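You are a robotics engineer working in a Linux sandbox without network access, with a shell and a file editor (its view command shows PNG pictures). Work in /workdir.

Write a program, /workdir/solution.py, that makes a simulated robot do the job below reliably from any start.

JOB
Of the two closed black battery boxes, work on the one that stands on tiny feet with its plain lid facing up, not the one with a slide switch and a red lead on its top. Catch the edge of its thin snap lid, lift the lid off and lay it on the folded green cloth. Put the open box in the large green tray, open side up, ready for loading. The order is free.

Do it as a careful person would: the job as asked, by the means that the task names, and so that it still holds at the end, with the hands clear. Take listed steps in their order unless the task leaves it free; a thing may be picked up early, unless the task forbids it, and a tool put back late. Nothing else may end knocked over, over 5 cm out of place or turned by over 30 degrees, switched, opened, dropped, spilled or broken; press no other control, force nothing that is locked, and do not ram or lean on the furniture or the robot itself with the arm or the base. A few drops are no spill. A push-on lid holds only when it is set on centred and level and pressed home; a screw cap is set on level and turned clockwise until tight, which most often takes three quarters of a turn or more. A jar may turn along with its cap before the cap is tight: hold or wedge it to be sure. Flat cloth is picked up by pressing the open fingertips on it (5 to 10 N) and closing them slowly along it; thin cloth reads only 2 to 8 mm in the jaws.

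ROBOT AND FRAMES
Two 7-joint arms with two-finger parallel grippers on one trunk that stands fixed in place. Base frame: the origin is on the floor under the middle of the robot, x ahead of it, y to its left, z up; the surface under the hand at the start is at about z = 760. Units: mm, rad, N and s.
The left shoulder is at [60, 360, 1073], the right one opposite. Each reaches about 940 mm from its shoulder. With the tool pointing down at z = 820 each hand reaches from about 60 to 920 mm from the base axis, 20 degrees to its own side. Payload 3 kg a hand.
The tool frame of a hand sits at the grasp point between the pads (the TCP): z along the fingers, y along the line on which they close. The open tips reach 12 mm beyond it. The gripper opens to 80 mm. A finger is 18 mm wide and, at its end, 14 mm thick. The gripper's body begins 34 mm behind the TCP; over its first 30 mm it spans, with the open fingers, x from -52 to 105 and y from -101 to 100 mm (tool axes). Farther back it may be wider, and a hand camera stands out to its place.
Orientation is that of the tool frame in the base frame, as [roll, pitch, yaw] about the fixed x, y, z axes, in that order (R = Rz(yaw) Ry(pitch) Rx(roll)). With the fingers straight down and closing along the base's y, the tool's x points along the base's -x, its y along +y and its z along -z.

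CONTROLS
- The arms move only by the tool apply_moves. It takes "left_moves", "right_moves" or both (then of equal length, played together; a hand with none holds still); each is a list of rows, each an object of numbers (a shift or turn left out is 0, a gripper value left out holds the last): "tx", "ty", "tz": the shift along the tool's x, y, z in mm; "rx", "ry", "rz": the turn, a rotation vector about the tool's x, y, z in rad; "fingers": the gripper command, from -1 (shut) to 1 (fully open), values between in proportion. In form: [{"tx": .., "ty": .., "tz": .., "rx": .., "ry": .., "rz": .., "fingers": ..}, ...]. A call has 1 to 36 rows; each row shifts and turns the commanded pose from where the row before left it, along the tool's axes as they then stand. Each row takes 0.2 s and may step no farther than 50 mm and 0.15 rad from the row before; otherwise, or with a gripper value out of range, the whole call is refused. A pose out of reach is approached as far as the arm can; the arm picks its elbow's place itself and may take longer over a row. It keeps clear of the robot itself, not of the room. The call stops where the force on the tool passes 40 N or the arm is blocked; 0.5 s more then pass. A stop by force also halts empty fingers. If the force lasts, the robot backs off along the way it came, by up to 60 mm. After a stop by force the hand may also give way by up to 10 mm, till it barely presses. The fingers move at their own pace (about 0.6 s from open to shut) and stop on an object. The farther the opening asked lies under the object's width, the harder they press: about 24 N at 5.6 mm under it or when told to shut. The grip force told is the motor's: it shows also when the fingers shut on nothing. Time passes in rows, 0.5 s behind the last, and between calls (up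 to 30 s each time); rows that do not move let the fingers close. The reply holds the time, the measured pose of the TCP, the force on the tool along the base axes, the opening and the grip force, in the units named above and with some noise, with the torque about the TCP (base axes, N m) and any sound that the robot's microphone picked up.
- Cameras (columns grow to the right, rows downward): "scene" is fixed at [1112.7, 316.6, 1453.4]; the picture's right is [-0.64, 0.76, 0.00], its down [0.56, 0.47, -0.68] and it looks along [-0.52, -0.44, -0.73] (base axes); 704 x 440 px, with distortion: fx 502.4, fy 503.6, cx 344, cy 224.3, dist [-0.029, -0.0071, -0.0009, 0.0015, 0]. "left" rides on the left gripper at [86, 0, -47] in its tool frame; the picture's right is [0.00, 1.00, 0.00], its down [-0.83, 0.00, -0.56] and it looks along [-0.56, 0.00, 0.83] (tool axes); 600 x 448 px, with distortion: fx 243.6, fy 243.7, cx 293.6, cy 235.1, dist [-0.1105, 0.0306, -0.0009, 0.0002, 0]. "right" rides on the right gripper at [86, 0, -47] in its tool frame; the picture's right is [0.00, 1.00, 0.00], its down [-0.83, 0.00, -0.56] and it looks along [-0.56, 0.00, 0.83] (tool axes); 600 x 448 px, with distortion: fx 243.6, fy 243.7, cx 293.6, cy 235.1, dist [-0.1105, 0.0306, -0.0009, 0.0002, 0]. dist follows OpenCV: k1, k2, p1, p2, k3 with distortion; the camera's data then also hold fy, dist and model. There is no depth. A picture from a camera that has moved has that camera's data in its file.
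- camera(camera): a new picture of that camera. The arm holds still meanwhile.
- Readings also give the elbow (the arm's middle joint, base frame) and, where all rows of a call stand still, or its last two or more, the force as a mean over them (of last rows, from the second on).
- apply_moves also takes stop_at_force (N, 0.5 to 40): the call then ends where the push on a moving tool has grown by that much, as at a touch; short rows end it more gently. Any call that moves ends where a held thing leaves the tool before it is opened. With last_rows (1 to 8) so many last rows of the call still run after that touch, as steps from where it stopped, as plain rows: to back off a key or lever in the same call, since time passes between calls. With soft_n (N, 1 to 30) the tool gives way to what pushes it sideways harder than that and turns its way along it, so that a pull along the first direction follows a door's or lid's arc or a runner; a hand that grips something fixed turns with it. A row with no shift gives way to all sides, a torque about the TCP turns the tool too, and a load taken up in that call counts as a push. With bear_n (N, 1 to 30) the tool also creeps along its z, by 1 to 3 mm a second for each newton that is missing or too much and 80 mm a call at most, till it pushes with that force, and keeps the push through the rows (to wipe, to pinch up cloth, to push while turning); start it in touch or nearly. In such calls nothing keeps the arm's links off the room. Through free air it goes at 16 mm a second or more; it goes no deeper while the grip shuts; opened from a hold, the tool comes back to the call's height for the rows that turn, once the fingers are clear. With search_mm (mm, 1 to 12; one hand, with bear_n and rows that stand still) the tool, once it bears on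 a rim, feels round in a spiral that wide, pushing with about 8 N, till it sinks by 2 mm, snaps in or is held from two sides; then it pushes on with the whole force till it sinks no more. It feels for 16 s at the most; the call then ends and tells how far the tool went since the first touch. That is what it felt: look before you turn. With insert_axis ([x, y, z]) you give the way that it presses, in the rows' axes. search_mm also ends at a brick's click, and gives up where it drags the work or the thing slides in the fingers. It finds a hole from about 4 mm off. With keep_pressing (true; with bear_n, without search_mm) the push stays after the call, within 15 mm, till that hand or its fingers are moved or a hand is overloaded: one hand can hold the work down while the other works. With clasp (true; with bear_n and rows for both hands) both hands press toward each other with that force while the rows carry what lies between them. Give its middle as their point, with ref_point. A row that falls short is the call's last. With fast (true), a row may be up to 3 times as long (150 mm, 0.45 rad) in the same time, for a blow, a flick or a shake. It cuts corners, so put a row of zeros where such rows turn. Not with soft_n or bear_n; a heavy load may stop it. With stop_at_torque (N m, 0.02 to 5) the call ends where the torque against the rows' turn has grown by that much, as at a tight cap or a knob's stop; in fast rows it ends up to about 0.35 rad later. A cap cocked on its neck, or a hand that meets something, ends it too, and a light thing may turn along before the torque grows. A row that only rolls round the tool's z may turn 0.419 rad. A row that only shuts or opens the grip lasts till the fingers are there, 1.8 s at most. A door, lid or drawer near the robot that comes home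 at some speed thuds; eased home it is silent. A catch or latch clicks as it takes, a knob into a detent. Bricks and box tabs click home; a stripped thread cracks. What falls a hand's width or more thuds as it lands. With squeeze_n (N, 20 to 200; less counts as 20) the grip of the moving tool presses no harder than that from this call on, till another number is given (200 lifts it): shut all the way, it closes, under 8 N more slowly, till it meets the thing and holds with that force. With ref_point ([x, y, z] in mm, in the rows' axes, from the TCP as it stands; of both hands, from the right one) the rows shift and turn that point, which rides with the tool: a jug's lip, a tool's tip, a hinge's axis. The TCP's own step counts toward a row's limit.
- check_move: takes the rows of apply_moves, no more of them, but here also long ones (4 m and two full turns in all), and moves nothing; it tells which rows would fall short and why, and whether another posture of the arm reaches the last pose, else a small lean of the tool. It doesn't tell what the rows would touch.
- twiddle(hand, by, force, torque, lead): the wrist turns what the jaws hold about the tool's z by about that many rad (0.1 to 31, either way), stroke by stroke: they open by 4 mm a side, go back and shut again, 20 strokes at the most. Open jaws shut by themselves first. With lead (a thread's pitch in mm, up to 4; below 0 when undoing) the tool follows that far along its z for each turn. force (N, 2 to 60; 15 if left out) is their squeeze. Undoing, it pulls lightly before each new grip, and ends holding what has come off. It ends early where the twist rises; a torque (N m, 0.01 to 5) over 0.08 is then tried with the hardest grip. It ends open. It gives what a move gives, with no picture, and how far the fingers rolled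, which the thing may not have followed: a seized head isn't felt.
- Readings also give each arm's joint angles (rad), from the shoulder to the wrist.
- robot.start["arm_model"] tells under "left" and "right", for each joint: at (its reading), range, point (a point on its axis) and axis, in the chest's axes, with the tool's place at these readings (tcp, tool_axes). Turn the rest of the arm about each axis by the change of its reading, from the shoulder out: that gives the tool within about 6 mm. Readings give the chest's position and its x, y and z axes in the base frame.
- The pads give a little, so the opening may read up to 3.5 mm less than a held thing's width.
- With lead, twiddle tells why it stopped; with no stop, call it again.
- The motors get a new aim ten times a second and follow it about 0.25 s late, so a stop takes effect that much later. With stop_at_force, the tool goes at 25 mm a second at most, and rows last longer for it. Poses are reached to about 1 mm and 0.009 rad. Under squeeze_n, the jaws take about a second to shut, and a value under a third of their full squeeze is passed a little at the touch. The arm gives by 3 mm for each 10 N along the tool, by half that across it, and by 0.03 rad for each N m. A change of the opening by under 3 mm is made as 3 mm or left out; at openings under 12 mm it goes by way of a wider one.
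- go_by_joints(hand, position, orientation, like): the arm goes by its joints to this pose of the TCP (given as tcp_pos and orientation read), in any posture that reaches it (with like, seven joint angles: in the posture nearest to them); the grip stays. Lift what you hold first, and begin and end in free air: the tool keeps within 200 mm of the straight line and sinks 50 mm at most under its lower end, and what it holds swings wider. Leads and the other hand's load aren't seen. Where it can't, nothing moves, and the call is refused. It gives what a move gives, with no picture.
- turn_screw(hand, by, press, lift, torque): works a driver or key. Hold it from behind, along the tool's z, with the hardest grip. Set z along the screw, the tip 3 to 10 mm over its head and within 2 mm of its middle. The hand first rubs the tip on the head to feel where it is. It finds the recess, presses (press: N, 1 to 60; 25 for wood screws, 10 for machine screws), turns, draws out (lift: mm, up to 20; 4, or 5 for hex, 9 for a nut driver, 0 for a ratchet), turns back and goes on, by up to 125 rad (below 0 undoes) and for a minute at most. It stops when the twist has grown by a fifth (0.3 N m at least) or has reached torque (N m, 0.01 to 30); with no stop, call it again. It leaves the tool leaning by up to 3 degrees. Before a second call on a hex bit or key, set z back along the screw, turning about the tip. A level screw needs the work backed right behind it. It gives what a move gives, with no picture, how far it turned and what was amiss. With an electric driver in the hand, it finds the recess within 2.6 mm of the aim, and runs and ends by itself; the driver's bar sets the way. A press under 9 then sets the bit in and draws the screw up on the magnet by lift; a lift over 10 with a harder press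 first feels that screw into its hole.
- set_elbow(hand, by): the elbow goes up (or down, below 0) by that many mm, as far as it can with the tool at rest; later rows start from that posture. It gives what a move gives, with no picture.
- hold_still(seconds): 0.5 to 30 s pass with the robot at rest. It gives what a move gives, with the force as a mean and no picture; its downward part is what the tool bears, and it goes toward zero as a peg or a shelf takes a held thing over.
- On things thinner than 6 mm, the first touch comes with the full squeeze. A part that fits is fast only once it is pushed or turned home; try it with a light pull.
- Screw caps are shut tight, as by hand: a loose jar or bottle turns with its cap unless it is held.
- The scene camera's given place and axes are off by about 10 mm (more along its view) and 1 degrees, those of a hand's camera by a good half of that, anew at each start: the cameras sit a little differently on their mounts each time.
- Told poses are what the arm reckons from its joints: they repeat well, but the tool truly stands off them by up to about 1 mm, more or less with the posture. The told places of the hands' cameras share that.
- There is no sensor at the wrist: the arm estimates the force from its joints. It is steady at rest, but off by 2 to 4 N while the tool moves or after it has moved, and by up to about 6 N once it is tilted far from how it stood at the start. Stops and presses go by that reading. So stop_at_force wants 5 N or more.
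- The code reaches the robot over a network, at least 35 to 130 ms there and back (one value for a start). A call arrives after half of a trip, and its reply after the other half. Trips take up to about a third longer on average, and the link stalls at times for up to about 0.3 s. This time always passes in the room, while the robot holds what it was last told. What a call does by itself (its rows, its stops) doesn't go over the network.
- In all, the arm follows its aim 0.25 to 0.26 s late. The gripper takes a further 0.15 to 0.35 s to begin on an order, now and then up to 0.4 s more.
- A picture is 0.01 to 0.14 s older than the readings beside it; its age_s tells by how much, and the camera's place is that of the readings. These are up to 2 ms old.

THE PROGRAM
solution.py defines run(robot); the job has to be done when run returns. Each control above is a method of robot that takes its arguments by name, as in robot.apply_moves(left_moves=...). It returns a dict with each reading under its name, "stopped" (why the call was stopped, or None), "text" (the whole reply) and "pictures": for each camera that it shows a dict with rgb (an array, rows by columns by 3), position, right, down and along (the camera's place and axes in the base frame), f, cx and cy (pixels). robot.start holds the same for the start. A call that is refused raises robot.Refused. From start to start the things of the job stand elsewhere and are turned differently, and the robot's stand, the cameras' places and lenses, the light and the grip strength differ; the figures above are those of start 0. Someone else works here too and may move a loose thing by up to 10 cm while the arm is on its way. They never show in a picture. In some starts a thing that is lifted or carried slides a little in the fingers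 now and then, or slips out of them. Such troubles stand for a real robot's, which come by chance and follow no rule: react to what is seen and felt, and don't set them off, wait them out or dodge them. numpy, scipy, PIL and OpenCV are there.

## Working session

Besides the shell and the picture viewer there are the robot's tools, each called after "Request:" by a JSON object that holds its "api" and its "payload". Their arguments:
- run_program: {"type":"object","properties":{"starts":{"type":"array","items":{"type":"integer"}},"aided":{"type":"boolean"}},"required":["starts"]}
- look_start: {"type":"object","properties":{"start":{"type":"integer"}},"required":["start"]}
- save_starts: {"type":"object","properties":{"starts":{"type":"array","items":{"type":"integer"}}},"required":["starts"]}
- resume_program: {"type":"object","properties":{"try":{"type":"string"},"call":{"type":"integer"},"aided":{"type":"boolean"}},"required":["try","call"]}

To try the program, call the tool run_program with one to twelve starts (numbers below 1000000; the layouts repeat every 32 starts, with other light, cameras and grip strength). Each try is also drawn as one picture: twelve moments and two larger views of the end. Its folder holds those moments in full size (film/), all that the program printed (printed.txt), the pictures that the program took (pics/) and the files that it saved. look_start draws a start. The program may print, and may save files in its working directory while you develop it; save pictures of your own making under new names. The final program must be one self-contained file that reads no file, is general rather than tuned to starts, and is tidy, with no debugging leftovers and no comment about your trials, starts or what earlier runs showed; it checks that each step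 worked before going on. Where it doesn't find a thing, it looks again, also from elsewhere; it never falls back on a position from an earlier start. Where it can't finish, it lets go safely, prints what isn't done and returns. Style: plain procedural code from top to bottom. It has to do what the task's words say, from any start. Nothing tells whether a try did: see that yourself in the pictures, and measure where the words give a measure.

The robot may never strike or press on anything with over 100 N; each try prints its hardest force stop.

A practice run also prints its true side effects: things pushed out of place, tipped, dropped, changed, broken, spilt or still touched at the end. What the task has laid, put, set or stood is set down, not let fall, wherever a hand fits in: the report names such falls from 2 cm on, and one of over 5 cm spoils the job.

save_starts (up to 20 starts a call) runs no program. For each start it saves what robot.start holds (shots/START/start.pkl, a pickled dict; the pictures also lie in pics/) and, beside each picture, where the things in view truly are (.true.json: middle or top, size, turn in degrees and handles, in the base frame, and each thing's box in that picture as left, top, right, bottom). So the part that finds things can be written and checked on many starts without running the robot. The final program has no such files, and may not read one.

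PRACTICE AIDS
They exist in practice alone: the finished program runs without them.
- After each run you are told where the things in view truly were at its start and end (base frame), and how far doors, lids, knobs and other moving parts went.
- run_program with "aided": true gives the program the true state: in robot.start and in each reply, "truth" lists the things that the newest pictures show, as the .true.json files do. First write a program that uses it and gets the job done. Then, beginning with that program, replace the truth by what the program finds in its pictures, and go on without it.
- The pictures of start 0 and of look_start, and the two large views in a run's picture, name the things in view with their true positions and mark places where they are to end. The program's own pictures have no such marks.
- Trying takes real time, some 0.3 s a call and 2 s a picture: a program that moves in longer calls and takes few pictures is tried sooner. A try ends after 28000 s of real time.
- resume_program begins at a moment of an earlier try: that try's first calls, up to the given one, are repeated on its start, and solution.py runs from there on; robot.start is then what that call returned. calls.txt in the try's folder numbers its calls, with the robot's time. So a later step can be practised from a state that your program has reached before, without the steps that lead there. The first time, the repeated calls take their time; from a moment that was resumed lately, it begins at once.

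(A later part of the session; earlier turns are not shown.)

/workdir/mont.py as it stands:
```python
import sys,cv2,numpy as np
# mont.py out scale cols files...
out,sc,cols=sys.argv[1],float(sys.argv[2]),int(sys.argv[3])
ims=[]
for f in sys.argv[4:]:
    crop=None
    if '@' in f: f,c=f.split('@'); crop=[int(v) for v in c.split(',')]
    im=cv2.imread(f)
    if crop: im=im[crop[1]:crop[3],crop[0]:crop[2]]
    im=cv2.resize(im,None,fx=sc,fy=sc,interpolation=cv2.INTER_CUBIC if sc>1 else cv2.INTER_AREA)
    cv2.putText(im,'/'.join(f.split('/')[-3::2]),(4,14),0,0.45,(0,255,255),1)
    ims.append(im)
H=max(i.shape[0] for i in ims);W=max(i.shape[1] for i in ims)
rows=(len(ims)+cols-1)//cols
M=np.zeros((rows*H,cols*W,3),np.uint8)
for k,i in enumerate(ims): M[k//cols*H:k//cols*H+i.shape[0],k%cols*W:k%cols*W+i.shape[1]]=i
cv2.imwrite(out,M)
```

View /workdir/m146.png

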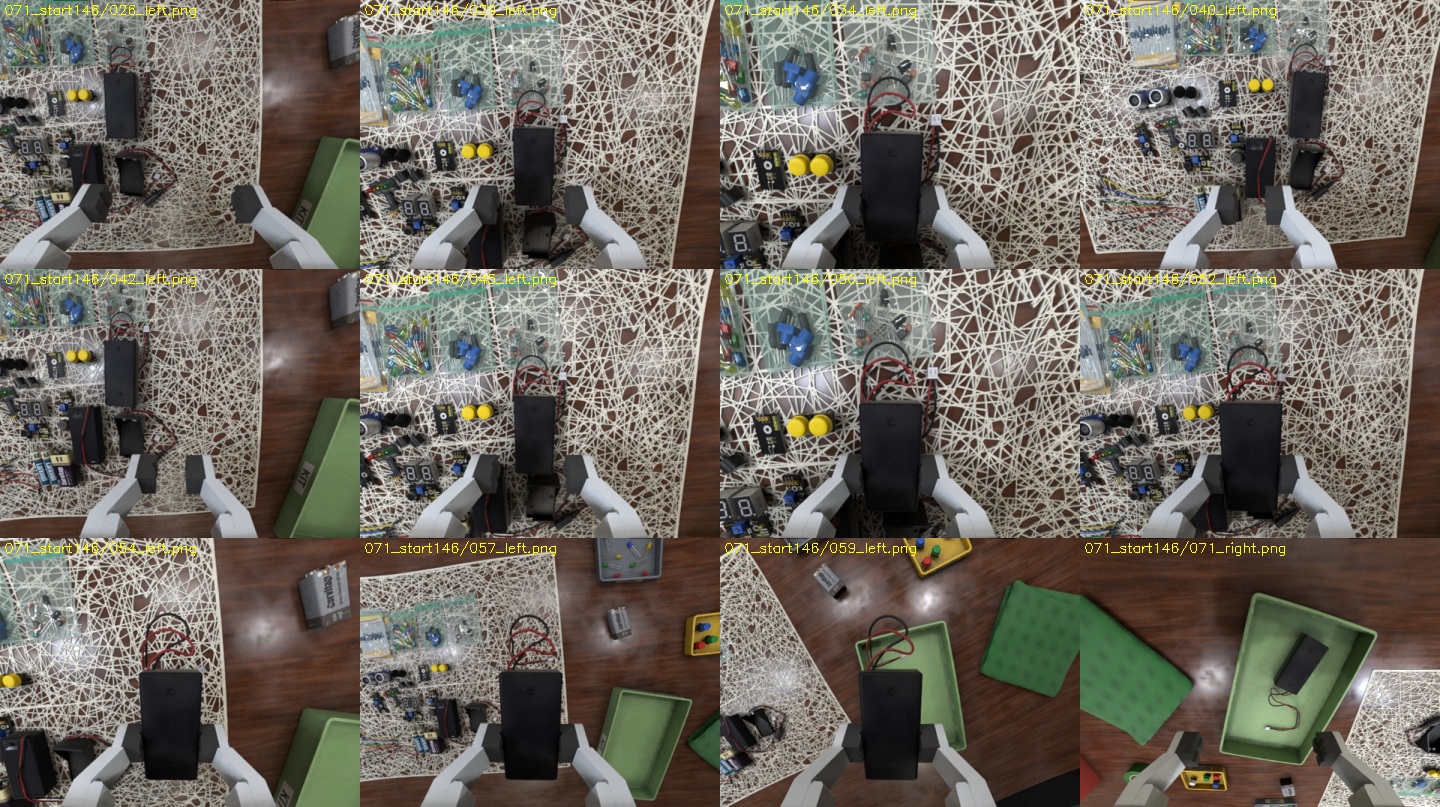

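View /workdir/mend.png

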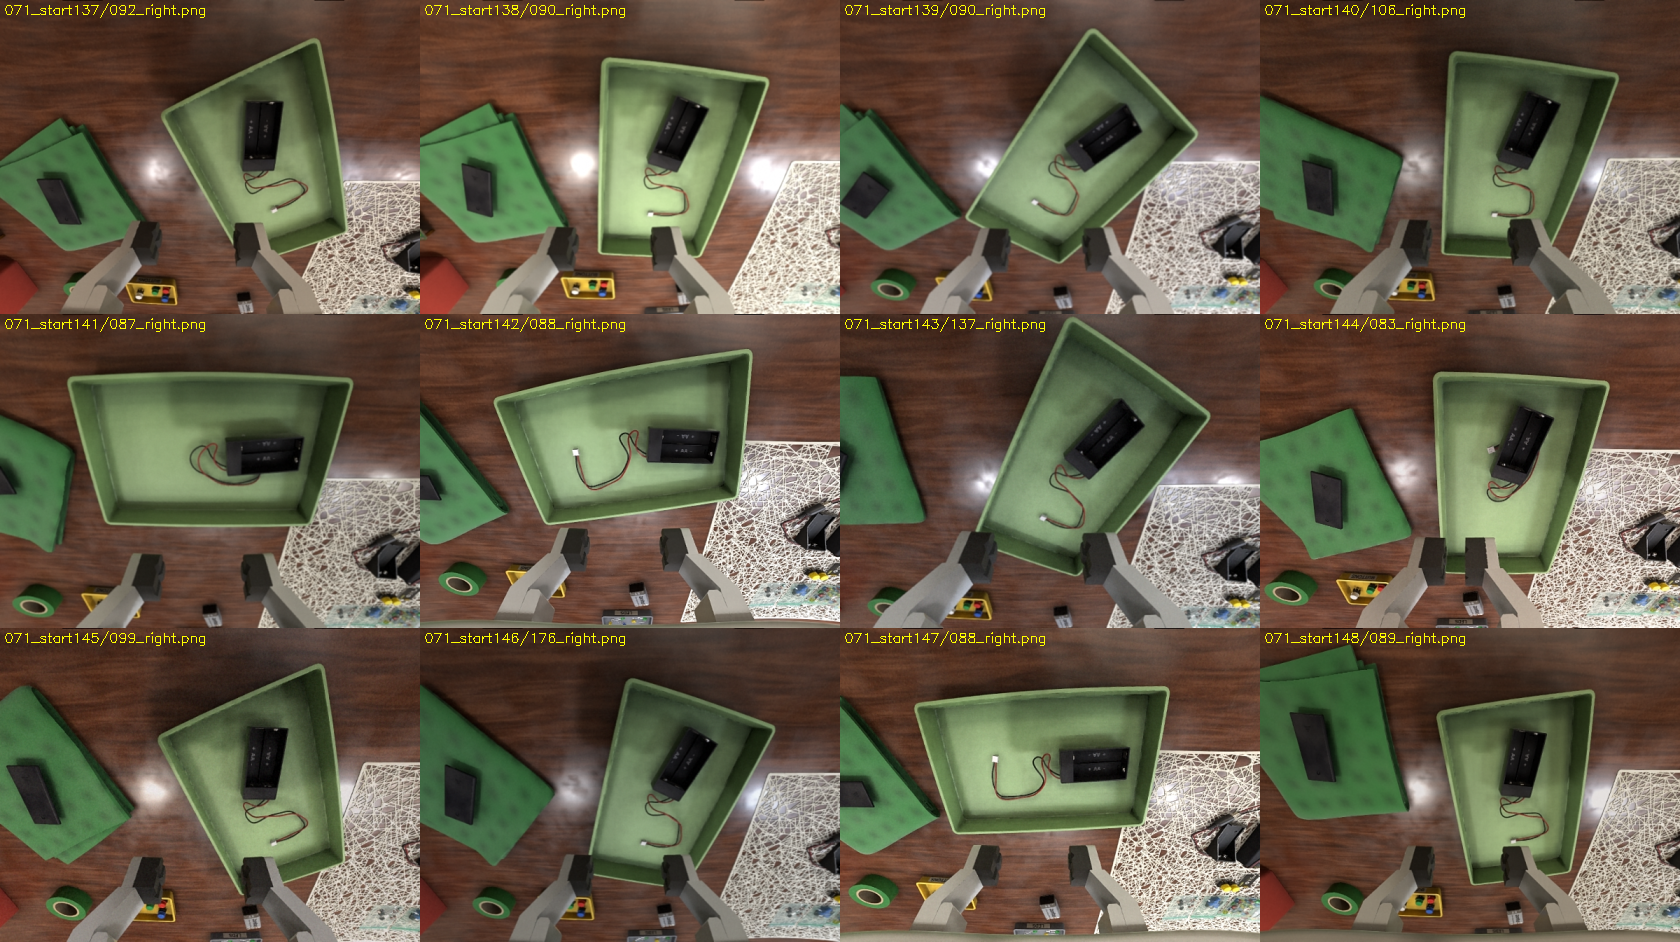

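Request:
{"api": "run_program", "payload": {"starts": [149,150,151,152,153,154,155,156,157,158,159,160]}}

```text
start 149: the program ran to its end; ended at 148 s after 91 calls; force stops 0; side effects: none; picture: runs/072_start149/film.png
truly, at the start (base frame, mm): footed battery box middle [864.0, 123.0, 770.0], turned -94.0 degrees; folded cleaning cloth middle [670.0, -369.0, 770.0], turned -71.0 degrees; kit tray top [633.0, -140.0, 763.0], turned -90.0 degrees; kit tray middle [633.0, -140.0, 775.0], turned -90.0 degrees; red jumper wire middle [715.0, 312.0, 762.0]; black jumper wire middle [720.0, 353.0, 762.0]; red jumper wire middle [729.0, 314.0, 762.0]; orange jumper wire middle [736.0, 354.0, 762.0]; alkaline battery middle [748.0, 253.0, 768.0], turned 3.0 degrees; alkaline battery middle [748.0, 239.0, 768.0], turned 3.0 degrees; green jumper wire middle [742.0, 358.0, 762.0]; purple nine volt battery middle [747.0, 216.0, 769.0], turned -89.0 degrees; white jumper wire middle [748.0, 353.0, 762.0]; blue jumper wire middle [755.0, 358.0, 762.0]; yellow jumper wire middle [761.0, 348.0, 762.0]; microphone board middle [797.0, 250.0, 766.0], turned -90.0 degrees
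truly, at the end (base frame, mm): footed battery box middle [630.0, -92.0, 771.0], turned 171.0 degrees; folded cleaning cloth middle [670.0, -369.0, 770.0], turned -71.0 degrees; kit tray top [633.0, -140.0, 763.0], turned -90.0 degrees; propeller middle [558.0, -566.0, 804.0], turned to 0.0 degrees (shut 0.0, open 360.0); motor module middle [550.0, -560.0, 780.0], turned -90.0 degrees; lamp module middle [650.0, -560.0, 775.0], turned -90.0 degrees; footed battery box lid middle [672.0, -368.0, 781.0], turned 177.0 degrees; alkaline battery middle [748.0, 253.0, 768.0], turned 3.0 degrees; alkaline battery middle [748.0, 239.0, 768.0], turned 3.0 degrees; purple nine volt battery middle [747.0, 216.0, 769.0], turned -89.0 degrees; voltmeter module middle [750.0, -560.0, 771.0], turned -90.0 degrees; microphone board middle [797.0, 250.0, 766.0], turned -90.0 degrees; red battery lead middle [765.0, 152.0, 771.0]; black battery lead middle [767.0, 154.0, 770.0]; red probe lead middle [749.0, 529.0, 766.0]; line sensor middle [832.0, 318.0, 765.0], turned -83.0 degrees
truly, parts that move: red button cap slides from 0 (shut) to 0 (open) mm: -0 at the start, -0 to -0 on the way, -0 at the end; green button cap slides from 0 (shut) to 0 (open) mm: -0 at the start, -0 to -0 on the way, -0 at the end; propeller turns from 0 (shut) to 360 (open) degrees: 0 at the start, 0 to 0 on the way, 0 at the end; yellow button cap slides from 0 (shut) to 0 (open) mm: -0 at the start, -0 to -0 on the way, -0 at the end; flat battery box switch slides from -3 (shut) to 0 (open) mm: -0 at the start, -0 to -0 on the way, -0 at the end; blue button cap slides from 0 (shut) to 0 (open) mm: -0 at the start, -0 to -0 on the way, -0 at the end; white button cap slides from 0 (shut) to 0 (open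) mm: -0 at the start, -0 to -0 on the way, -0 at the end
Done: the lid lies on the cloth
Done: the open box stands in the tray

start 150: the program ran to its end; ended at 133 s after 88 calls; force stops 0; side effects: none; picture: runs/072_start150/film.png
truly, at the start (base frame, mm): footed battery box middle [764.0, 173.0, 770.0], turned -94.0 degrees; folded cleaning cloth middle [541.0, -343.0, 770.0], turned 157.0 degrees; kit tray top [590.0, -65.0, 762.0], turned 3.0 degrees; alkaline battery middle [648.0, 303.0, 768.0], turned 3.0 degrees; red jumper wire middle [615.0, 362.0, 762.0]; alkaline battery middle [648.0, 289.0, 768.0], turned 3.0 degrees; purple nine volt battery middle [647.0, 266.0, 769.0], turned -89.0 degrees; red jumper wire middle [629.0, 364.0, 762.0]; black jumper wire middle [620.0, 403.0, 762.0]; kit tray middle [590.0, -65.0, 774.0], turned 3.0 degrees; orange jumper wire middle [636.0, 404.0, 762.0]; green jumper wire middle [642.0, 408.0, 762.0]; white jumper wire middle [648.0, 403.0, 762.0]; yellow jumper wire middle [661.0, 398.0, 762.0]; blue jumper wire middle [655.0, 408.0, 762.0]; microphone board middle [697.0, 301.0, 766.0], turned -90.0 degrees
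truly, at the end (base frame, mm): footed battery box middle [540.0, -61.0, 771.0], turned -104.0 degrees; folded cleaning cloth middle [541.0, -343.0, 770.0], turned 157.0 degrees; kit tray top [590.0, -66.0, 762.0], turned 3.0 degrees; propeller middle [458.0, -516.0, 804.0], turned to 0.0 degrees (shut 0.0, open 360.0); motor module middle [450.0, -510.0, 780.0], turned -90.0 degrees; lamp module middle [550.0, -510.0, 775.0], turned -90.0 degrees; red jumper pin middle [602.0, 327.0, 763.0], turned 162.0 degrees; red jumper pin middle [616.0, 301.0, 763.0], turned -80.0 degrees; red jumper wire middle [615.0, 362.0, 762.0]; red jumper wire middle [629.0, 364.0, 762.0]; alkaline battery middle [648.0, 303.0, 768.0], turned 3.0 degrees; alkaline battery middle [648.0, 289.0, 768.0], turned 3.0 degrees; purple nine volt battery middle [647.0, 266.0, 769.0], turned -89.0 degrees; voltmeter module middle [650.0, -510.0, 771.0], turned -90.0 degrees; footed battery box lid middle [542.0, -340.0, 781.0], turned -98.0 degrees; microphone board middle [697.0, 301.0, 766.0], turned -90.0 degrees
truly, parts that move: red button cap slides from 0 (shut) to 0 (open) mm: -0 at the start, -0 to -0 on the way, -0 at the end; green button cap slides from 0 (shut) to 0 (open) mm: -0 at the start, -0 to -0 on the way, -0 at the end; blue button cap slides from 0 (shut) to 0 (open) mm: -0 at the start, -0 to -0 on the way, -0 at the end; white button cap slides from 0 (shut) to 0 (open) mm: -0 at the start, -0 to -0 on the way, -0 at the end; propeller turns from 0 (shut) to 360 (open) degrees: 0 at the start, 0 to 0 on the way, 0 at the end; yellow button cap slides from 0 (shut) to 0 (open) mm: -0 at the start, -0 to -0 on the way, -0 at the end; flat battery box switch slides from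 -3 (shut) to 0 (open) mm: -0 at the start, -0 to -0 on the way, -0 at the end
Done: the lid lies on the cloth
Done: the open box stands in the tray

start 151: the program ran to its end; ended at 165 s after 106 calls; force stops 0; side effects: none; picture: runs/072_start151/film.png
truly, at the start (base frame, mm): footed battery box middle [864.0, 123.0, 770.0], turned -94.0 degrees; folded cleaning cloth middle [702.0, -411.0, 770.0], turned -90.0 degrees; kit tray top [695.0, -176.0, 762.0], turned 19.0 degrees; kit tray middle [695.0, -176.0, 774.0], turned 19.0 degrees; propeller middle [558.0, -566.0, 804.0], turned to 0.0 degrees (shut 0.0, open 360.0); motor module middle [550.0, -560.0, 780.0], turned -90.0 degrees; red jumper wire middle [715.0, 312.0, 762.0]; purple nine volt battery middle [747.0, 216.0, 769.0], turned -89.0 degrees; alkaline battery middle [748.0, 239.0, 768.0], turned 3.0 degrees; alkaline battery middle [748.0, 253.0, 768.0], turned 3.0 degrees; red jumper wire middle [729.0, 314.0, 762.0]; black jumper wire middle [720.0, 353.0, 762.0]; red battery lead middle [765.0, 152.0, 771.0]; black battery lead middle [767.0, 154.0, 770.0]; lamp module middle [650.0, -560.0, 775.0], turned -90.0 degrees; barrel plug middle [750.0, 103.0, 766.0], turned 123.0 degrees
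truly, at the end (base frame, mm): footed battery box middle [651.0, -187.0, 771.0], turned -90.0 degrees; folded cleaning cloth middle [702.0, -411.0, 770.0], turned -90.0 degrees; kit tray top [696.0, -177.0, 762.0], turned 19.0 degrees; propeller middle [558.0, -566.0, 804.0], turned to 0.0 degrees (shut 0.0, open 360.0); motor module middle [550.0, -560.0, 780.0], turned -90.0 degrees; lamp module middle [650.0, -560.0, 775.0], turned -90.0 degrees; red jumper wire middle [715.0, 312.0, 762.0]; red jumper wire middle [729.0, 314.0, 762.0]; footed battery box lid middle [697.0, -409.0, 781.0], turned -90.0 degrees; alkaline battery middle [748.0, 253.0, 768.0], turned 3.0 degrees; alkaline battery middle [748.0, 239.0, 768.0], turned 3.0 degrees; purple nine volt battery middle [747.0, 216.0, 769.0], turned -89.0 degrees; voltmeter module middle [750.0, -560.0, 771.0], turned -90.0 degrees; microphone board middle [797.0, 251.0, 766.0], turned -90.0 degrees; red battery lead middle [765.0, 152.0, 771.0]; black battery lead middle [767.0, 154.0, 770.0]
truly, parts that move: propeller turns from 0 (shut) to 360 (open) degrees: 0 at the start, 0 to 0 on the way, 0 at the end; red button cap slides from 0 (shut) to 0 (open) mm: -0 at the start, -0 to -0 on the way, -0 at the end; green button cap slides from 0 (shut) to 0 (open) mm: -0 at the start, -0 to -0 on the way, -0 at the end; blue button cap slides from 0 (shut) to 0 (open) mm: -0 at the start, -0 to -0 on the way, -0 at the end; white button cap slides from 0 (shut) to 0 (open) mm: -0 at the start, -0 to -0 on the way, -0 at the end; yellow button cap slides from 0 (shut) to 0 (open) mm: -0 at the start, -0 to -0 on the way, -0 at the end; flat battery box switch slides from -3 (shut) to 0 (open) mm: -0 at the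 start, -0 to -0 on the way, -0 at the end
Done: the lid lies on the cloth
Done: the open box stands in the tray

start 152: the program ran to its end; ended at 244 s after 145 calls; force stops 0; side effects: none; picture: runs/072_start152/film.png
truly, at the start (base frame, mm): footed battery box middle [814.0, 123.0, 770.0], turned -94.0 degrees; folded cleaning cloth middle [583.0, -399.0, 770.0], turned -171.0 degrees; kit tray top [698.0, -115.0, 763.0], turned -172.0 degrees; kit tray middle [698.0, -115.0, 775.0], turned -172.0 degrees; propeller middle [508.0, -566.0, 804.0], turned to 0.0 degrees (shut 0.0, open 360.0); red jumper pin middle [666.0, 251.0, 763.0], turned -80.0 degrees; motor module middle [500.0, -560.0, 780.0], turned -90.0 degrees; red jumper wire middle [665.0, 312.0, 762.0]; purple nine volt battery middle [697.0, 216.0, 769.0], turned -89.0 degrees; lamp module middle [600.0, -560.0, 775.0], turned -90.0 degrees; alkaline battery middle [698.0, 239.0, 768.0], turned 3.0 degrees; alkaline battery middle [698.0, 253.0, 768.0], turned 3.0 degrees; red jumper wire middle [679.0, 314.0, 762.0]; red button cap middle [823.0, -273.0, 773.0], slid to -0.0 (shut 0.0, open 0.0); black jumper wire middle [670.0, 353.0, 762.0]; green button cap middle [831.0, -293.0, 773.0], slid to -0.0 (shut 0.0, open 0.0)
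truly, at the end (base frame, mm): footed battery box middle [666.0, -111.0, 771.0], turned -75.0 degrees; folded cleaning cloth middle [583.0, -399.0, 770.0], turned -171.0 degrees; kit tray top [715.0, -113.0, 763.0], turned -173.0 degrees; propeller middle [508.0, -566.0, 804.0], turned to 0.0 degrees (shut 0.0, open 360.0); motor module middle [500.0, -560.0, 780.0], turned -90.0 degrees; lamp module middle [600.0, -560.0, 775.0], turned -90.0 degrees; footed battery box lid middle [578.0, -395.0, 781.0], turned -95.0 degrees; red jumper wire middle [665.0, 312.0, 762.0]; red jumper pin middle [652.0, 277.0, 763.0], turned 162.0 degrees; red jumper wire middle [679.0, 314.0, 762.0]; red jumper pin middle [666.0, 251.0, 763.0], turned -80.0 degrees; alkaline battery middle [698.0, 253.0, 768.0], turned 3.0 degrees; alkaline battery middle [698.0, 239.0, 768.0], turned 3.0 degrees; purple nine volt battery middle [697.0, 216.0, 769.0], turned -89.0 degrees; voltmeter module middle [700.0, -560.0, 771.0], turned -90.0 degrees; microphone board middle [747.0, 251.0, 766.0], turned -90.0 degrees
truly, parts that move: propeller turns from 0 (shut) to 360 (open) degrees: 0 at the start, 0 to 0 on the way, 0 at the end; red button cap slides from 0 (shut) to 0 (open) mm: -0 at the start, -0 to -0 on the way, -0 at the end; green button cap slides from 0 (shut) to 0 (open) mm: -0 at the start, -0 to -0 on the way, -0 at the end; blue button cap slides from 0 (shut) to 0 (open) mm: -0 at the start, -0 to -0 on the way, -0 at the end; white button cap slides from 0 (shut) to 0 (open) mm: -0 at the start, -0 to -0 on the way, -0 at the end; yellow button cap slides from 0 (shut) to 0 (open) mm: -0 at the start, -0 to -0 on the way, -0 at the end; flat battery box switch slides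 from -3 (shut) to 0 (open) mm: -0 at the start, -0 to -0 on the way, -0 at the end
Done: the lid lies on the cloth
Done: the open box stands in the tray

start 153: the program ran to its end; ended at 142 s after 89 calls; force stops 0; side effects: none; picture: runs/072_start153/film.png
truly, at the start (base frame, mm): footed battery box middle [814.0, 123.0, 770.0], turned -94.0 degrees; folded cleaning cloth middle [653.0, -385.0, 770.0], turned -62.0 degrees; kit tray top [617.0, -128.0, 763.0], turned -109.0 degrees; purple nine volt battery middle [697.0, 216.0, 769.0], turned -89.0 degrees; alkaline battery middle [698.0, 239.0, 768.0], turned 3.0 degrees; alkaline battery middle [698.0, 253.0, 768.0], turned 3.0 degrees; red battery lead middle [715.0, 152.0, 771.0]; black battery lead middle [717.0, 154.0, 770.0]; kit tray middle [617.0, -128.0, 775.0], turned -109.0 degrees; barrel plug middle [700.0, 103.0, 766.0], turned 105.0 degrees; red jumper wire middle [665.0, 312.0, 762.0]; red jumper wire middle [679.0, 314.0, 762.0]; flat battery box middle [739.0, 177.0, 771.0], turned 86.0 degrees; nine volt holder middle [734.0, 125.0, 771.0], turned -99.0 degrees; black jumper wire middle [670.0, 353.0, 762.0]; microphone board middle [747.0, 251.0, 766.0], turned -90.0 degrees
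truly, at the end (base frame, mm): footed battery box middle [624.0, -77.0, 772.0], turned 173.0 degrees; folded cleaning cloth middle [653.0, -385.0, 770.0], turned -62.0 degrees; kit tray top [617.0, -128.0, 763.0], turned -109.0 degrees; propeller middle [508.0, -566.0, 804.0], turned to 0.0 degrees (shut 0.0, open 360.0); motor module middle [500.0, -560.0, 780.0], turned -90.0 degrees; lamp module middle [600.0, -560.0, 775.0], turned -90.0 degrees; red jumper wire middle [665.0, 312.0, 762.0]; black jumper wire middle [670.0, 353.0, 762.0]; red jumper wire middle [679.0, 314.0, 762.0]; alkaline battery middle [698.0, 253.0, 768.0], turned 3.0 degrees; footed battery box lid middle [654.0, -384.0, 781.0], turned 178.0 degrees; alkaline battery middle [698.0, 239.0, 768.0], turned 3.0 degrees; purple nine volt battery middle [697.0, 216.0, 769.0], turned -89.0 degrees; voltmeter module middle [700.0, -560.0, 771.0], turned -90.0 degrees; microphone board middle [747.0, 251.0, 766.0], turned -90.0 degrees; red battery lead middle [715.0, 152.0, 771.0]
truly, parts that move: red button cap slides from 0 (shut) to 0 (open) mm: -0 at the start, -0 to -0 on the way, -0 at the end; green button cap slides from 0 (shut) to 0 (open) mm: -0 at the start, -0 to -0 on the way, -0 at the end; blue button cap slides from 0 (shut) to 0 (open) mm: -0 at the start, -0 to -0 on the way, -0 at the end; propeller turns from 0 (shut) to 360 (open) degrees: 0 at the start, 0 to 0 on the way, 0 at the end; yellow button cap slides from 0 (shut) to 0 (open) mm: -0 at the start, -0 to -0 on the way, -0 at the end; flat battery box switch slides from -3 (shut) to 0 (open) mm: -0 at the start, -0 to -0 on the way, -0 at the end; white button cap slides from 0 (shut) to 0 (open) mm: -0 at the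 start, -0 to -0 on the way, -0 at the end
Done: the lid lies on the cloth
Done: the open box stands in the tray

start 154: the program ran to its end; ended at 173 s after 110 calls; force stops 0; side effects: none; picture: runs/072_start154/film.png
truly, at the start (base frame, mm): footed battery box middle [814.0, 123.0, 770.0], turned -94.0 degrees; folded cleaning cloth middle [644.0, -377.0, 770.0], turned 126.0 degrees; kit tray top [697.0, -132.0, 762.0], turned -16.0 degrees; kit tray middle [697.0, -132.0, 774.0], turned -16.0 degrees; red jumper wire middle [665.0, 312.0, 762.0]; black jumper wire middle [670.0, 353.0, 762.0]; red jumper wire middle [679.0, 314.0, 762.0]; orange jumper wire middle [686.0, 354.0, 762.0]; green jumper wire middle [692.0, 358.0, 762.0]; alkaline battery middle [698.0, 253.0, 768.0], turned 3.0 degrees; white jumper wire middle [698.0, 353.0, 762.0]; blue jumper wire middle [705.0, 358.0, 762.0]; alkaline battery middle [698.0, 239.0, 768.0], turned 3.0 degrees; yellow jumper wire middle [711.0, 348.0, 762.0]; purple nine volt battery middle [697.0, 216.0, 769.0], turned -89.0 degrees; microphone board middle [747.0, 251.0, 766.0], turned -90.0 degrees
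truly, at the end (base frame, mm): footed battery box middle [650.0, -97.0, 771.0], turned -114.0 degrees; folded cleaning cloth middle [644.0, -377.0, 770.0], turned 126.0 degrees; kit tray top [697.0, -132.0, 762.0], turned -16.0 degrees; propeller middle [508.0, -566.0, 804.0], turned to 0.0 degrees (shut 0.0, open 360.0); motor module middle [500.0, -560.0, 780.0], turned -90.0 degrees; lamp module middle [600.0, -560.0, 775.0], turned -90.0 degrees; red jumper wire middle [665.0, 312.0, 762.0]; red jumper pin middle [652.0, 277.0, 763.0], turned 162.0 degrees; red jumper wire middle [679.0, 314.0, 762.0]; footed battery box lid middle [631.0, -389.0, 781.0], turned -122.0 degrees; green jumper pin middle [692.0, 312.0, 763.0], turned -82.0 degrees; white jumper pin middle [698.0, 306.0, 763.0], turned -79.0 degrees; white jumper wire middle [698.0, 353.0, 762.0]; alkaline battery middle [698.0, 253.0, 768.0], turned 3.0 degrees; blue jumper wire middle [705.0, 358.0, 762.0]; yellow jumper pin middle [709.0, 295.0, 763.0], turned -73.0 degrees
truly, parts that move: red button cap slides from 0 (shut) to 0 (open) mm: -0 at the start, -0 to -0 on the way, -0 at the end; green button cap slides from 0 (shut) to 0 (open) mm: -0 at the start, -0 to -0 on the way, -0 at the end; blue button cap slides from 0 (shut) to 0 (open) mm: -0 at the start, -0 to -0 on the way, -0 at the end; propeller turns from 0 (shut) to 360 (open) degrees: 0 at the start, 0 to 0 on the way, 0 at the end; yellow button cap slides from 0 (shut) to 0 (open) mm: -0 at the start, -0 to -0 on the way, -0 at the end; flat battery box switch slides from -3 (shut) to 0 (open) mm: -0 at the start, -0 to -0 on the way, -0 at the end; white button cap slides from 0 (shut) to 0 (open) mm: -0 at the start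, -0 to -0 on the way, -0 at the end
Done: the lid lies on the cloth
Done: the open box stands in the tray

start 155: the program ran to its end; ended at 199 s after 141 calls; force stops 0; side effects: none; picture: runs/072_start155/film.png
truly, at the start (base frame, mm): footed battery box middle [864.0, 123.0, 770.0], turned -94.0 degrees; folded cleaning cloth middle [684.0, -391.0, 770.0], turned -101.0 degrees; kit tray top [756.0, -136.0, 763.0], turned -21.0 degrees; red jumper pin middle [702.0, 277.0, 763.0], turned 162.0 degrees; kit tray middle [756.0, -136.0, 775.0], turned -21.0 degrees; purple nine volt battery middle [747.0, 216.0, 769.0], turned -89.0 degrees; alkaline battery middle [748.0, 239.0, 768.0], turned 3.0 degrees; alkaline battery middle [748.0, 253.0, 768.0], turned 3.0 degrees; red jumper wire middle [715.0, 312.0, 762.0]; red battery lead middle [765.0, 152.0, 771.0]; black battery lead middle [767.0, 154.0, 770.0]; red jumper wire middle [729.0, 314.0, 762.0]; barrel plug middle [750.0, 103.0, 766.0], turned 108.0 degrees; black jumper wire middle [720.0, 353.0, 762.0]; flat battery box lid middle [789.0, 177.0, 762.0], turned 86.0 degrees; flat battery box middle [789.0, 177.0, 771.0], turned 86.0 degrees
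truly, at the end (base frame, mm): footed battery box middle [715.0, -115.0, 771.0], turned -126.0 degrees; folded cleaning cloth middle [684.0, -391.0, 770.0], turned -101.0 degrees; kit tray top [757.0, -136.0, 763.0], turned -21.0 degrees; propeller middle [558.0, -566.0, 804.0], turned to 0.0 degrees (shut 0.0, open 360.0); motor module middle [550.0, -560.0, 780.0], turned -90.0 degrees; lamp module middle [650.0, -560.0, 775.0], turned -90.0 degrees; red jumper wire middle [729.0, 314.0, 762.0]; footed battery box lid middle [688.0, -389.0, 781.0], turned -126.0 degrees; alkaline battery middle [748.0, 253.0, 768.0], turned 3.0 degrees; yellow jumper pin middle [759.0, 295.0, 763.0], turned -73.0 degrees; alkaline battery middle [748.0, 239.0, 768.0], turned 3.0 degrees; yellow jumper wire middle [761.0, 348.0, 762.0]; purple nine volt battery middle [747.0, 216.0, 769.0], turned -89.0 degrees; voltmeter module middle [750.0, -560.0, 771.0], turned -90.0 degrees; microphone board middle [797.0, 250.0, 766.0], turned -90.0 degrees; red battery lead middle [765.0, 152.0, 771.0]
truly, parts that move: red button cap slides from 0 (shut) to 0 (open) mm: -0 at the start, -0 to -0 on the way, -0 at the end; propeller turns from 0 (shut) to 360 (open) degrees: 0 at the start, 0 to 0 on the way, 0 at the end; yellow button cap slides from 0 (shut) to 0 (open) mm: -0 at the start, -0 to -0 on the way, -0 at the end; flat battery box switch slides from -3 (shut) to 0 (open) mm: -0 at the start, -0 to -0 on the way, -0 at the end; blue button cap slides from 0 (shut) to 0 (open) mm: -0 at the start, -0 to -0 on the way, -0 at the end; green button cap slides from 0 (shut) to 0 (open) mm: -0 at the start, -0 to -0 on the way, -0 at the end; white button cap slides from 0 (shut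) to 0 (open) mm: -0 at the start, -0 to -0 on the way, -0 at the end
Done: the lid lies on the cloth
Done: the open box stands in the tray

start 156: the program ran to its end; ended at 145 s after 93 calls; force stops 0; side effects: none; picture: runs/072_start156/film.png
truly, at the start (base frame, mm): footed battery box middle [864.0, 73.0, 770.0], turned -94.0 degrees; folded cleaning cloth middle [656.0, -447.0, 770.0], turned -116.0 degrees; kit tray top [689.0, -171.0, 763.0], turned -26.0 degrees; red jumper wire middle [715.0, 262.0, 762.0]; black jumper wire middle [720.0, 303.0, 762.0]; red jumper wire middle [729.0, 264.0, 762.0]; orange jumper wire middle [736.0, 304.0, 762.0]; alkaline battery middle [748.0, 203.0, 768.0], turned 3.0 degrees; green jumper wire middle [742.0, 308.0, 762.0]; alkaline battery middle [748.0, 189.0, 768.0], turned 3.0 degrees; white jumper wire middle [748.0, 304.0, 762.0]; purple nine volt battery middle [747.0, 166.0, 769.0], turned -89.0 degrees; blue jumper wire middle [755.0, 308.0, 762.0]; yellow jumper wire middle [761.0, 299.0, 762.0]; microphone board middle [797.0, 201.0, 766.0], turned -90.0 degrees; red battery lead middle [765.0, 102.0, 771.0]
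truly, at the end (base frame, mm): footed battery box middle [648.0, -150.0, 771.0], turned -132.0 degrees; folded cleaning cloth middle [656.0, -447.0, 770.0], turned -115.0 degrees; kit tray top [689.0, -171.0, 763.0], turned -27.0 degrees; propeller middle [558.0, -616.0, 804.0], turned to 0.0 degrees (shut 0.0, open 360.0); motor module middle [550.0, -610.0, 780.0], turned -90.0 degrees; footed battery box lid middle [656.0, -445.0, 781.0], turned -133.0 degrees; lamp module middle [650.0, -610.0, 775.0], turned -90.0 degrees; red jumper wire middle [715.0, 262.0, 762.0]; red jumper pin middle [702.0, 227.0, 763.0], turned 162.0 degrees; orange jumper wire middle [736.0, 304.0, 762.0]; red jumper wire middle [729.0, 264.0, 762.0]; green jumper wire middle [742.0, 308.0, 762.0]; white jumper wire middle [748.0, 304.0, 762.0]; blue jumper wire middle [755.0, 308.0, 762.0]; yellow jumper wire middle [761.0, 299.0, 762.0]; blue jumper pin middle [770.0, 354.0, 763.0], turned 70.0 degrees
truly, parts that move: propeller turns from 0 (shut) to 360 (open) degrees: 0 at the start, 0 to 0 on the way, 0 at the end; yellow button cap slides from 0 (shut) to 0 (open) mm: -0 at the start, -0 to -0 on the way, -0 at the end; flat battery box switch slides from -3 (shut) to 0 (open) mm: -0 at the start, -0 to -0 on the way, -0 at the end; red button cap slides from 0 (shut) to 0 (open) mm: -0 at the start, -0 to -0 on the way, -0 at the end; green button cap slides from 0 (shut) to 0 (open) mm: -0 at the start, -0 to -0 on the way, -0 at the end; blue button cap slides from 0 (shut) to 0 (open) mm: -0 at the start, -0 to -0 on the way, -0 at the end; white button cap slides from 0 (shut) to 0 (open) mm: -0 at the start, -0 to -0 on the way, -0 at the end
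Done: the lid lies on the cloth
Done: the open box stands in the tray

start 157: the program ran to its end; ended at 193 s after 116 calls; force stops 0; side effects: none; picture: runs/072_start157/film.png
truly, at the start (base frame, mm): footed battery box middle [814.0, 73.0, 770.0], turned -94.0 degrees; folded cleaning cloth middle [651.0, -453.0, 770.0], turned -93.0 degrees; kit tray top [607.0, -196.0, 763.0], turned 94.0 degrees; purple nine volt battery middle [697.0, 166.0, 769.0], turned -89.0 degrees; red jumper pin middle [666.0, 201.0, 763.0], turned -80.0 degrees; alkaline battery middle [698.0, 189.0, 768.0], turned 3.0 degrees; red jumper pin middle [652.0, 227.0, 763.0], turned 162.0 degrees; alkaline battery middle [698.0, 203.0, 768.0], turned 3.0 degrees; red battery lead middle [715.0, 102.0, 771.0]; black battery lead middle [717.0, 104.0, 770.0]; barrel plug middle [700.0, 53.0, 766.0], turned 110.0 degrees; red jumper wire middle [665.0, 262.0, 762.0]; flat battery box middle [739.0, 127.0, 771.0], turned 86.0 degrees; flat battery box lid middle [739.0, 127.0, 762.0], turned 86.0 degrees; black jumper pin middle [680.0, 260.0, 763.0], turned -73.0 degrees; red jumper wire middle [679.0, 264.0, 762.0]
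truly, at the end (base frame, mm): footed battery box middle [605.0, -147.0, 771.0], turned 176.0 degrees; folded cleaning cloth middle [651.0, -453.0, 770.0], turned -93.0 degrees; kit tray top [607.0, -196.0, 763.0], turned 94.0 degrees; propeller middle [508.0, -616.0, 804.0], turned to 0.0 degrees (shut 0.0, open 360.0); motor module middle [500.0, -610.0, 780.0], turned -90.0 degrees; footed battery box lid middle [651.0, -457.0, 781.0], turned 175.0 degrees; lamp module middle [600.0, -610.0, 775.0], turned -90.0 degrees; red jumper wire middle [665.0, 262.0, 762.0]; red jumper wire middle [679.0, 264.0, 762.0]; blue jumper wire middle [705.0, 308.0, 762.0]; yellow jumper wire middle [711.0, 298.0, 762.0]; alkaline battery middle [698.0, 203.0, 768.0], turned 3.0 degrees; alkaline battery middle [698.0, 189.0, 768.0], turned 3.0 degrees; red probe lead middle [699.0, 479.0, 766.0]; purple nine volt battery middle [697.0, 166.0, 769.0], turned -89.0 degrees; voltmeter module middle [700.0, -610.0, 771.0], turned -90.0 degrees
truly, parts that move: propeller turns from 0 (shut) to 360 (open) degrees: 0 at the start, 0 to 0 on the way, 0 at the end; yellow button cap slides from 0 (shut) to 0 (open) mm: -0 at the start, -0 to -0 on the way, -0 at the end; flat battery box switch slides from -3 (shut) to 0 (open) mm: -0 at the start, -0 to -0 on the way, -0 at the end; red button cap slides from 0 (shut) to 0 (open) mm: -0 at the start, -0 to -0 on the way, -0 at the end; green button cap slides from 0 (shut) to 0 (open) mm: -0 at the start, -0 to -0 on the way, -0 at the end; blue button cap slides from 0 (shut) to 0 (open) mm: -0 at the start, -0 to -0 on the way, -0 at the end; white button cap slides from 0 (shut) to 0 (open) mm: -0 at the start, -0 to -0 on the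 way, -0 at the end
Done: the lid lies on the cloth
Done: the open box stands in the tray

start 158: the program ran to its end; ended at 182 s after 113 calls; force stops 0; side effects: none; picture: runs/072_start158/film.png
truly, at the start (base frame, mm): footed battery box middle [864.0, 73.0, 770.0], turned -94.0 degrees; folded cleaning cloth middle [660.0, -418.0, 770.0], turned -86.0 degrees; kit tray top [633.0, -190.0, 763.0], turned -90.0 degrees; red jumper wire middle [715.0, 262.0, 762.0]; black jumper wire middle [720.0, 303.0, 762.0]; red jumper wire middle [729.0, 264.0, 762.0]; alkaline battery middle [748.0, 203.0, 768.0], turned 3.0 degrees; orange jumper wire middle [736.0, 304.0, 762.0]; alkaline battery middle [748.0, 189.0, 768.0], turned 3.0 degrees; green jumper wire middle [742.0, 308.0, 762.0]; purple nine volt battery middle [747.0, 166.0, 769.0], turned -89.0 degrees; kit tray middle [633.0, -190.0, 775.0], turned -90.0 degrees; white jumper wire middle [748.0, 303.0, 762.0]; blue jumper wire middle [755.0, 308.0, 762.0]; yellow jumper wire middle [761.0, 298.0, 762.0]; microphone board middle [797.0, 200.0, 766.0], turned -90.0 degrees
truly, at the end (base frame, mm): footed battery box middle [643.0, -191.0, 772.0], turned -173.0 degrees; folded cleaning cloth middle [660.0, -418.0, 770.0], turned -86.0 degrees; kit tray top [633.0, -190.0, 763.0], turned -90.0 degrees; propeller middle [558.0, -616.0, 804.0], turned to 0.0 degrees (shut 0.0, open 360.0); motor module middle [550.0, -610.0, 780.0], turned -90.0 degrees; footed battery box lid middle [659.0, -418.0, 781.0], turned -171.0 degrees; lamp module middle [650.0, -610.0, 775.0], turned -90.0 degrees; alkaline battery middle [748.0, 203.0, 768.0], turned 3.0 degrees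; alkaline battery middle [748.0, 189.0, 768.0], turned 3.0 degrees; red probe lead middle [749.0, 479.0, 766.0]; purple nine volt battery middle [747.0, 166.0, 769.0], turned -89.0 degrees; voltmeter module middle [750.0, -610.0, 771.0], turned -90.0 degrees; microphone board middle [797.0, 200.0, 766.0], turned -90.0 degrees; black probe lead middle [749.0, 540.0, 766.0]; line sensor middle [832.0, 268.0, 765.0], turned -83.0 degrees; footed box plug middle [648.0, -240.0, 765.0], turned 144.0 degrees
truly, parts that move: propeller turns from 0 (shut) to 360 (open) degrees: 0 at the start, 0 to 0 on the way, 0 at the end; yellow button cap slides from 0 (shut) to 0 (open) mm: -0 at the start, -0 to -0 on the way, -0 at the end; flat battery box switch slides from -3 (shut) to 0 (open) mm: -0 at the start, -0 to -0 on the way, -0 at the end; red button cap slides from 0 (shut) to 0 (open) mm: -0 at the start, -0 to -0 on the way, -0 at the end; green button cap slides from 0 (shut) to 0 (open) mm: -0 at the start, -0 to -0 on the way, -0 at the end; blue button cap slides from 0 (shut) to 0 (open) mm: -0 at the start, -0 to -0 on the way, -0 at the end; white button cap slides from 0 (shut) to 0 (open) mm: -0 at the start, -0 to -0 on the way, -0 at the end; footed battery box switch slides from -3 (shut) to 0 (open) mm: -3 at the start, -3 to -3 on the way, -3 at the end
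Done: the lid lies on the cloth
Done: the open box stands in the tray

start 159: the program ran to its end; ended at 152 s after 95 calls; force stops 0; side effects: none; picture: runs/072_start159/film.png
truly, at the start (base frame, mm): footed battery box middle [814.0, 173.0, 770.0], turned -94.0 degrees; folded cleaning cloth middle [646.0, -319.0, 770.0], turned 94.0 degrees; kit tray top [583.0, -90.0, 763.0], turned -90.0 degrees; kit tray middle [583.0, -90.0, 775.0], turned -90.0 degrees; red jumper wire middle [665.0, 362.0, 762.0]; red jumper wire middle [679.0, 364.0, 762.0]; alkaline battery middle [698.0, 303.0, 768.0], turned 3.0 degrees; alkaline battery middle [698.0, 289.0, 768.0], turned 3.0 degrees; purple nine volt battery middle [697.0, 266.0, 769.0], turned -89.0 degrees; black jumper wire middle [670.0, 403.0, 762.0]; orange jumper wire middle [686.0, 404.0, 762.0]; green jumper wire middle [692.0, 408.0, 762.0]; white jumper wire middle [698.0, 403.0, 762.0]; blue jumper wire middle [705.0, 408.0, 762.0]; yellow jumper wire middle [711.0, 398.0, 762.0]; red battery lead middle [715.0, 202.0, 771.0]
truly, at the end (base frame, mm): footed battery box middle [581.0, -38.0, 772.0], turned 179.0 degrees; folded cleaning cloth middle [646.0, -319.0, 770.0], turned 94.0 degrees; kit tray top [583.0, -90.0, 763.0], turned -90.0 degrees; propeller middle [508.0, -516.0, 804.0], turned to 0.0 degrees (shut 0.0, open 360.0); motor module middle [500.0, -510.0, 780.0], turned -90.0 degrees; lamp module middle [600.0, -510.0, 775.0], turned -90.0 degrees; red jumper wire middle [665.0, 362.0, 762.0]; red jumper wire middle [679.0, 364.0, 762.0]; alkaline battery middle [698.0, 303.0, 768.0], turned 3.0 degrees; alkaline battery middle [698.0, 289.0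, 768.0], turned 3.0 degrees; purple nine volt battery middle [697.0, 266.0, 769.0], turned -89.0 degrees; voltmeter module middle [700.0, -510.0, 771.0], turned -90.0 degrees; red battery lead middle [715.0, 202.0, 771.0]; microphone board middle [747.0, 301.0, 766.0], turned -90.0 degrees; black battery lead middle [717.0, 204.0, 770.0]; footed battery box lid middle [641.0, -318.0, 781.0], turned 178.0 degrees
truly, parts that move: red button cap slides from 0 (shut) to 0 (open) mm: -0 at the start, -0 to -0 on the way, -0 at the end; green button cap slides from 0 (shut) to 0 (open) mm: -0 at the start, -0 to -0 on the way, -0 at the end; blue button cap slides from 0 (shut) to 0 (open) mm: -0 at the start, -0 to -0 on the way, -0 at the end; propeller turns from 0 (shut) to 360 (open) degrees: 0 at the start, 0 to 0 on the way, 0 at the end; yellow button cap slides from 0 (shut) to 0 (open) mm: -0 at the start, -0 to -0 on the way, -0 at the end; flat battery box switch slides from -3 (shut) to 0 (open) mm: -0 at the start, -0 to -0 on the way, -0 at the end; white button cap slides from 0 (shut) to 0 (open) mm: -0 at the start, -0 to -0 on the way, -0 at the end
Done: the lid lies on the cloth
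Done: the open box stands in the tray

start 160: the program ran to its end; ended at 149 s after 101 calls; force stops 0; side effects: none; picture: runs/072_start160/film.png
truly, at the start (base frame, mm): footed battery box middle [864.0, 123.0, 770.0], turned -94.0 degrees; folded cleaning cloth middle [658.0, -371.0, 770.0], turned -149.0 degrees; kit tray top [716.0, -119.0, 762.0], turned 2.0 degrees; kit tray middle [716.0, -119.0, 774.0], turned 2.0 degrees; red jumper wire middle [715.0, 312.0, 762.0]; red jumper wire middle [729.0, 314.0, 762.0]; black jumper wire middle [720.0, 353.0, 762.0]; alkaline battery middle [748.0, 253.0, 768.0], turned 3.0 degrees; alkaline battery middle [748.0, 239.0, 768.0], turned 3.0 degrees; purple nine volt battery middle [747.0, 216.0, 769.0], turned -89.0 degrees; orange jumper wire middle [736.0, 354.0, 762.0]; green jumper wire middle [742.0, 358.0, 762.0]; white jumper wire middle [748.0, 353.0, 762.0]; red button cap middle [873.0, -273.0, 773.0], slid to -0.0 (shut 0.0, open 0.0); blue jumper wire middle [755.0, 358.0, 762.0]; yellow jumper wire middle [761.0, 348.0, 762.0]
truly, at the end (base frame, mm): footed battery box middle [669.0, -120.0, 771.0], turned -106.0 degrees; folded cleaning cloth middle [658.0, -371.0, 770.0], turned -149.0 degrees; kit tray top [716.0, -120.0, 762.0], turned 2.0 degrees; propeller middle [558.0, -566.0, 804.0], turned to 0.0 degrees (shut 0.0, open 360.0); motor module middle [550.0, -560.0, 780.0], turned -90.0 degrees; lamp module middle [650.0, -560.0, 775.0], turned -90.0 degrees; red jumper pin middle [702.0, 277.0, 763.0], turned 162.0 degrees; red jumper wire middle [715.0, 312.0, 762.0]; footed battery box lid middle [653.0, -369.0, 781.0], turned -108.0 degrees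; black jumper pin middle [730.0, 310.0, 763.0], turned -73.0 degrees; red jumper pin middle [716.0, 251.0, 763.0], turned -80.0 degrees; red jumper wire middle [729.0, 314.0, 762.0]; alkaline battery middle [748.0, 253.0, 768.0], turned 3.0 degrees; yellow jumper pin middle [759.0, 295.0, 763.0], turned -73.0 degrees; alkaline battery middle [748.0, 239.0, 768.0], turned 3.0 degrees; purple nine volt battery middle [747.0, 216.0, 769.0], turned -89.0 degrees
truly, parts that move: red button cap slides from 0 (shut) to 0 (open) mm: -0 at the start, -0 to -0 on the way, -0 at the end; green button cap slides from 0 (shut) to 0 (open) mm: -0 at the start, -0 to -0 on the way, -0 at the end; blue button cap slides from 0 (shut) to 0 (open) mm: -0 at the start, -0 to -0 on the way, -0 at the end; propeller turns from 0 (shut) to 360 (open) degrees: 0 at the start, 0 to 0 on the way, 0 at the end; yellow button cap slides from 0 (shut) to 0 (open) mm: -0 at the start, -0 to -0 on the way, -0 at the end; flat battery box switch slides from -3 (shut) to 0 (open) mm: -0 at the start, -0 to -0 on the way, -0 at the end; white button cap slides from 0 (shut) to 0 (open) mm: -0 at the start, -0 to -0 on the way, -0 at the end
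Done: the lid lies on the cloth
Done: the open box stands in the tray
```

```bash
cd /workdir
python3 mont.py mend.png 0.7 4 $(for s in 149 150 151 152 153 154 155 156 157 158 159 160; do ls runs/072_start$s/pics/*_right.png | tail -6 | head -1; done)
for s in 149 150 151 152 153 154 155 156 157 158 159 160; do echo == $s; ls runs/072_start$s/pics | grep png | sed 's/.png//; s/_left/L/; s/_right/R/' | tr '\n' ' '; echo; done
```

```text
== 149
000L 000R 000_scene 002R 005R 007R 010R 014L 016L 019L 021L 024L 026L 029L 034L 036L 038L 041L 043L 055R 057R 060R 062R 082R 086R 089R 096R 098R 101R 103R 105R 108R 
== 150
000L 000R 000_scene 002R 005R 007R 010R 014L 016L 019L 021L 024L 026L 029L 033L 036L 038L 040L 043L 055R 057R 060R 062R 078R 082R 084R 092R 094R 096R 099R 101R 103R 
== 151
000L 000R 000_scene 002R 005R 007R 010R 014L 016L 019L 021L 024L 026L 029L 034L 036L 038L 041L 043L 055R 057R 060R 062R 100R 103R 106R 113R 115R 117R 120R 122R 124R 
== 152
000L 000R 000_scene 002R 005R 007R 010R 014L 016L 019L 021L 024L 026L 029L 034L 036L 038L 041L 043L 055R 057R 060R 062R 080R 084R 090R 092R 095R 097R 099R 102R 112R 114R 117R 119R 121R 124R 133R 135R 137R 139R 141R 144R 152R 159R 161R 163R 165R 168R 170R 
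== 153
000L 000R 000_scene 002R 005R 007R 010R 014L 016L 019L 021L 024L 026L 029L 033L 036L 038L 040L 043L 055R 057R 060R 062R 080R 084R 086R 094R 096R 098R 101R 103R 105R 
== 154
000L 000R 000_scene 002R 005R 007R 010R 014L 016L 019L 021L 024L 026L 029L 033L 036L 038L 040L 043L 055R 057R 060R 062R 081R 085R 091R 093R 096R 098R 100R 103R 112R 119R 121R 123R 126R 128R 130R 
== 155
000L 000R 000_scene 002R 005R 007R 010R 014L 016L 019L 021L 024L 026L 029L 033L 036L 038L 040L 043L 055R 057R 060R 062R 140R 144R 146R 153R 155R 157R 160R 162R 164R 
== 156
000L 000R 000_scene 002R 005R 007R 010R 014L 016L 019L 021L 024L 026L 029L 034L 036L 038L 041L 043L 056R 058R 061R 063R 084R 088R 090R 098R 100R 102R 105R 107R 109R 
== 157
000L 000R 000_scene 004R 007R 009R 012R 016L 018L 021L 023L 026L 028L 031L 036L 038L 040L 043L 045L 062R 064R 067R 069R 089R 093R 099R 101R 104R 106R 108R 111R 119R 126R 128R 131R 133R 135R 137R 
== 158
000L 000R 000_scene 002R 005R 007R 010R 014L 016L 019L 021L 024L 026L 029L 034L 036L 038L 041L 043L 062R 064R 067R 069R 072R 084R 087R 089R 092R 109R 113R 115R 122R 124R 127R 129R 131R 133R 
== 159
000L 000R 000_scene 002R 005R 007R 010R 014L 016L 019L 021L 024L 026L 029L 034L 036L 038L 041L 043L 056R 059R 061R 064R 087R 091R 094R 101R 103R 106R 108R 110R 113R 
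== 160
000L 000R 000_scene 002R 005R 007R 010R 014L 016L 019L 021L 024L 026L 029L 033L 036L 038L 040L 043L 055R 057R 059R 062R 094R 098R 100R 107R 109R 112R 114R 116R 119R 
```

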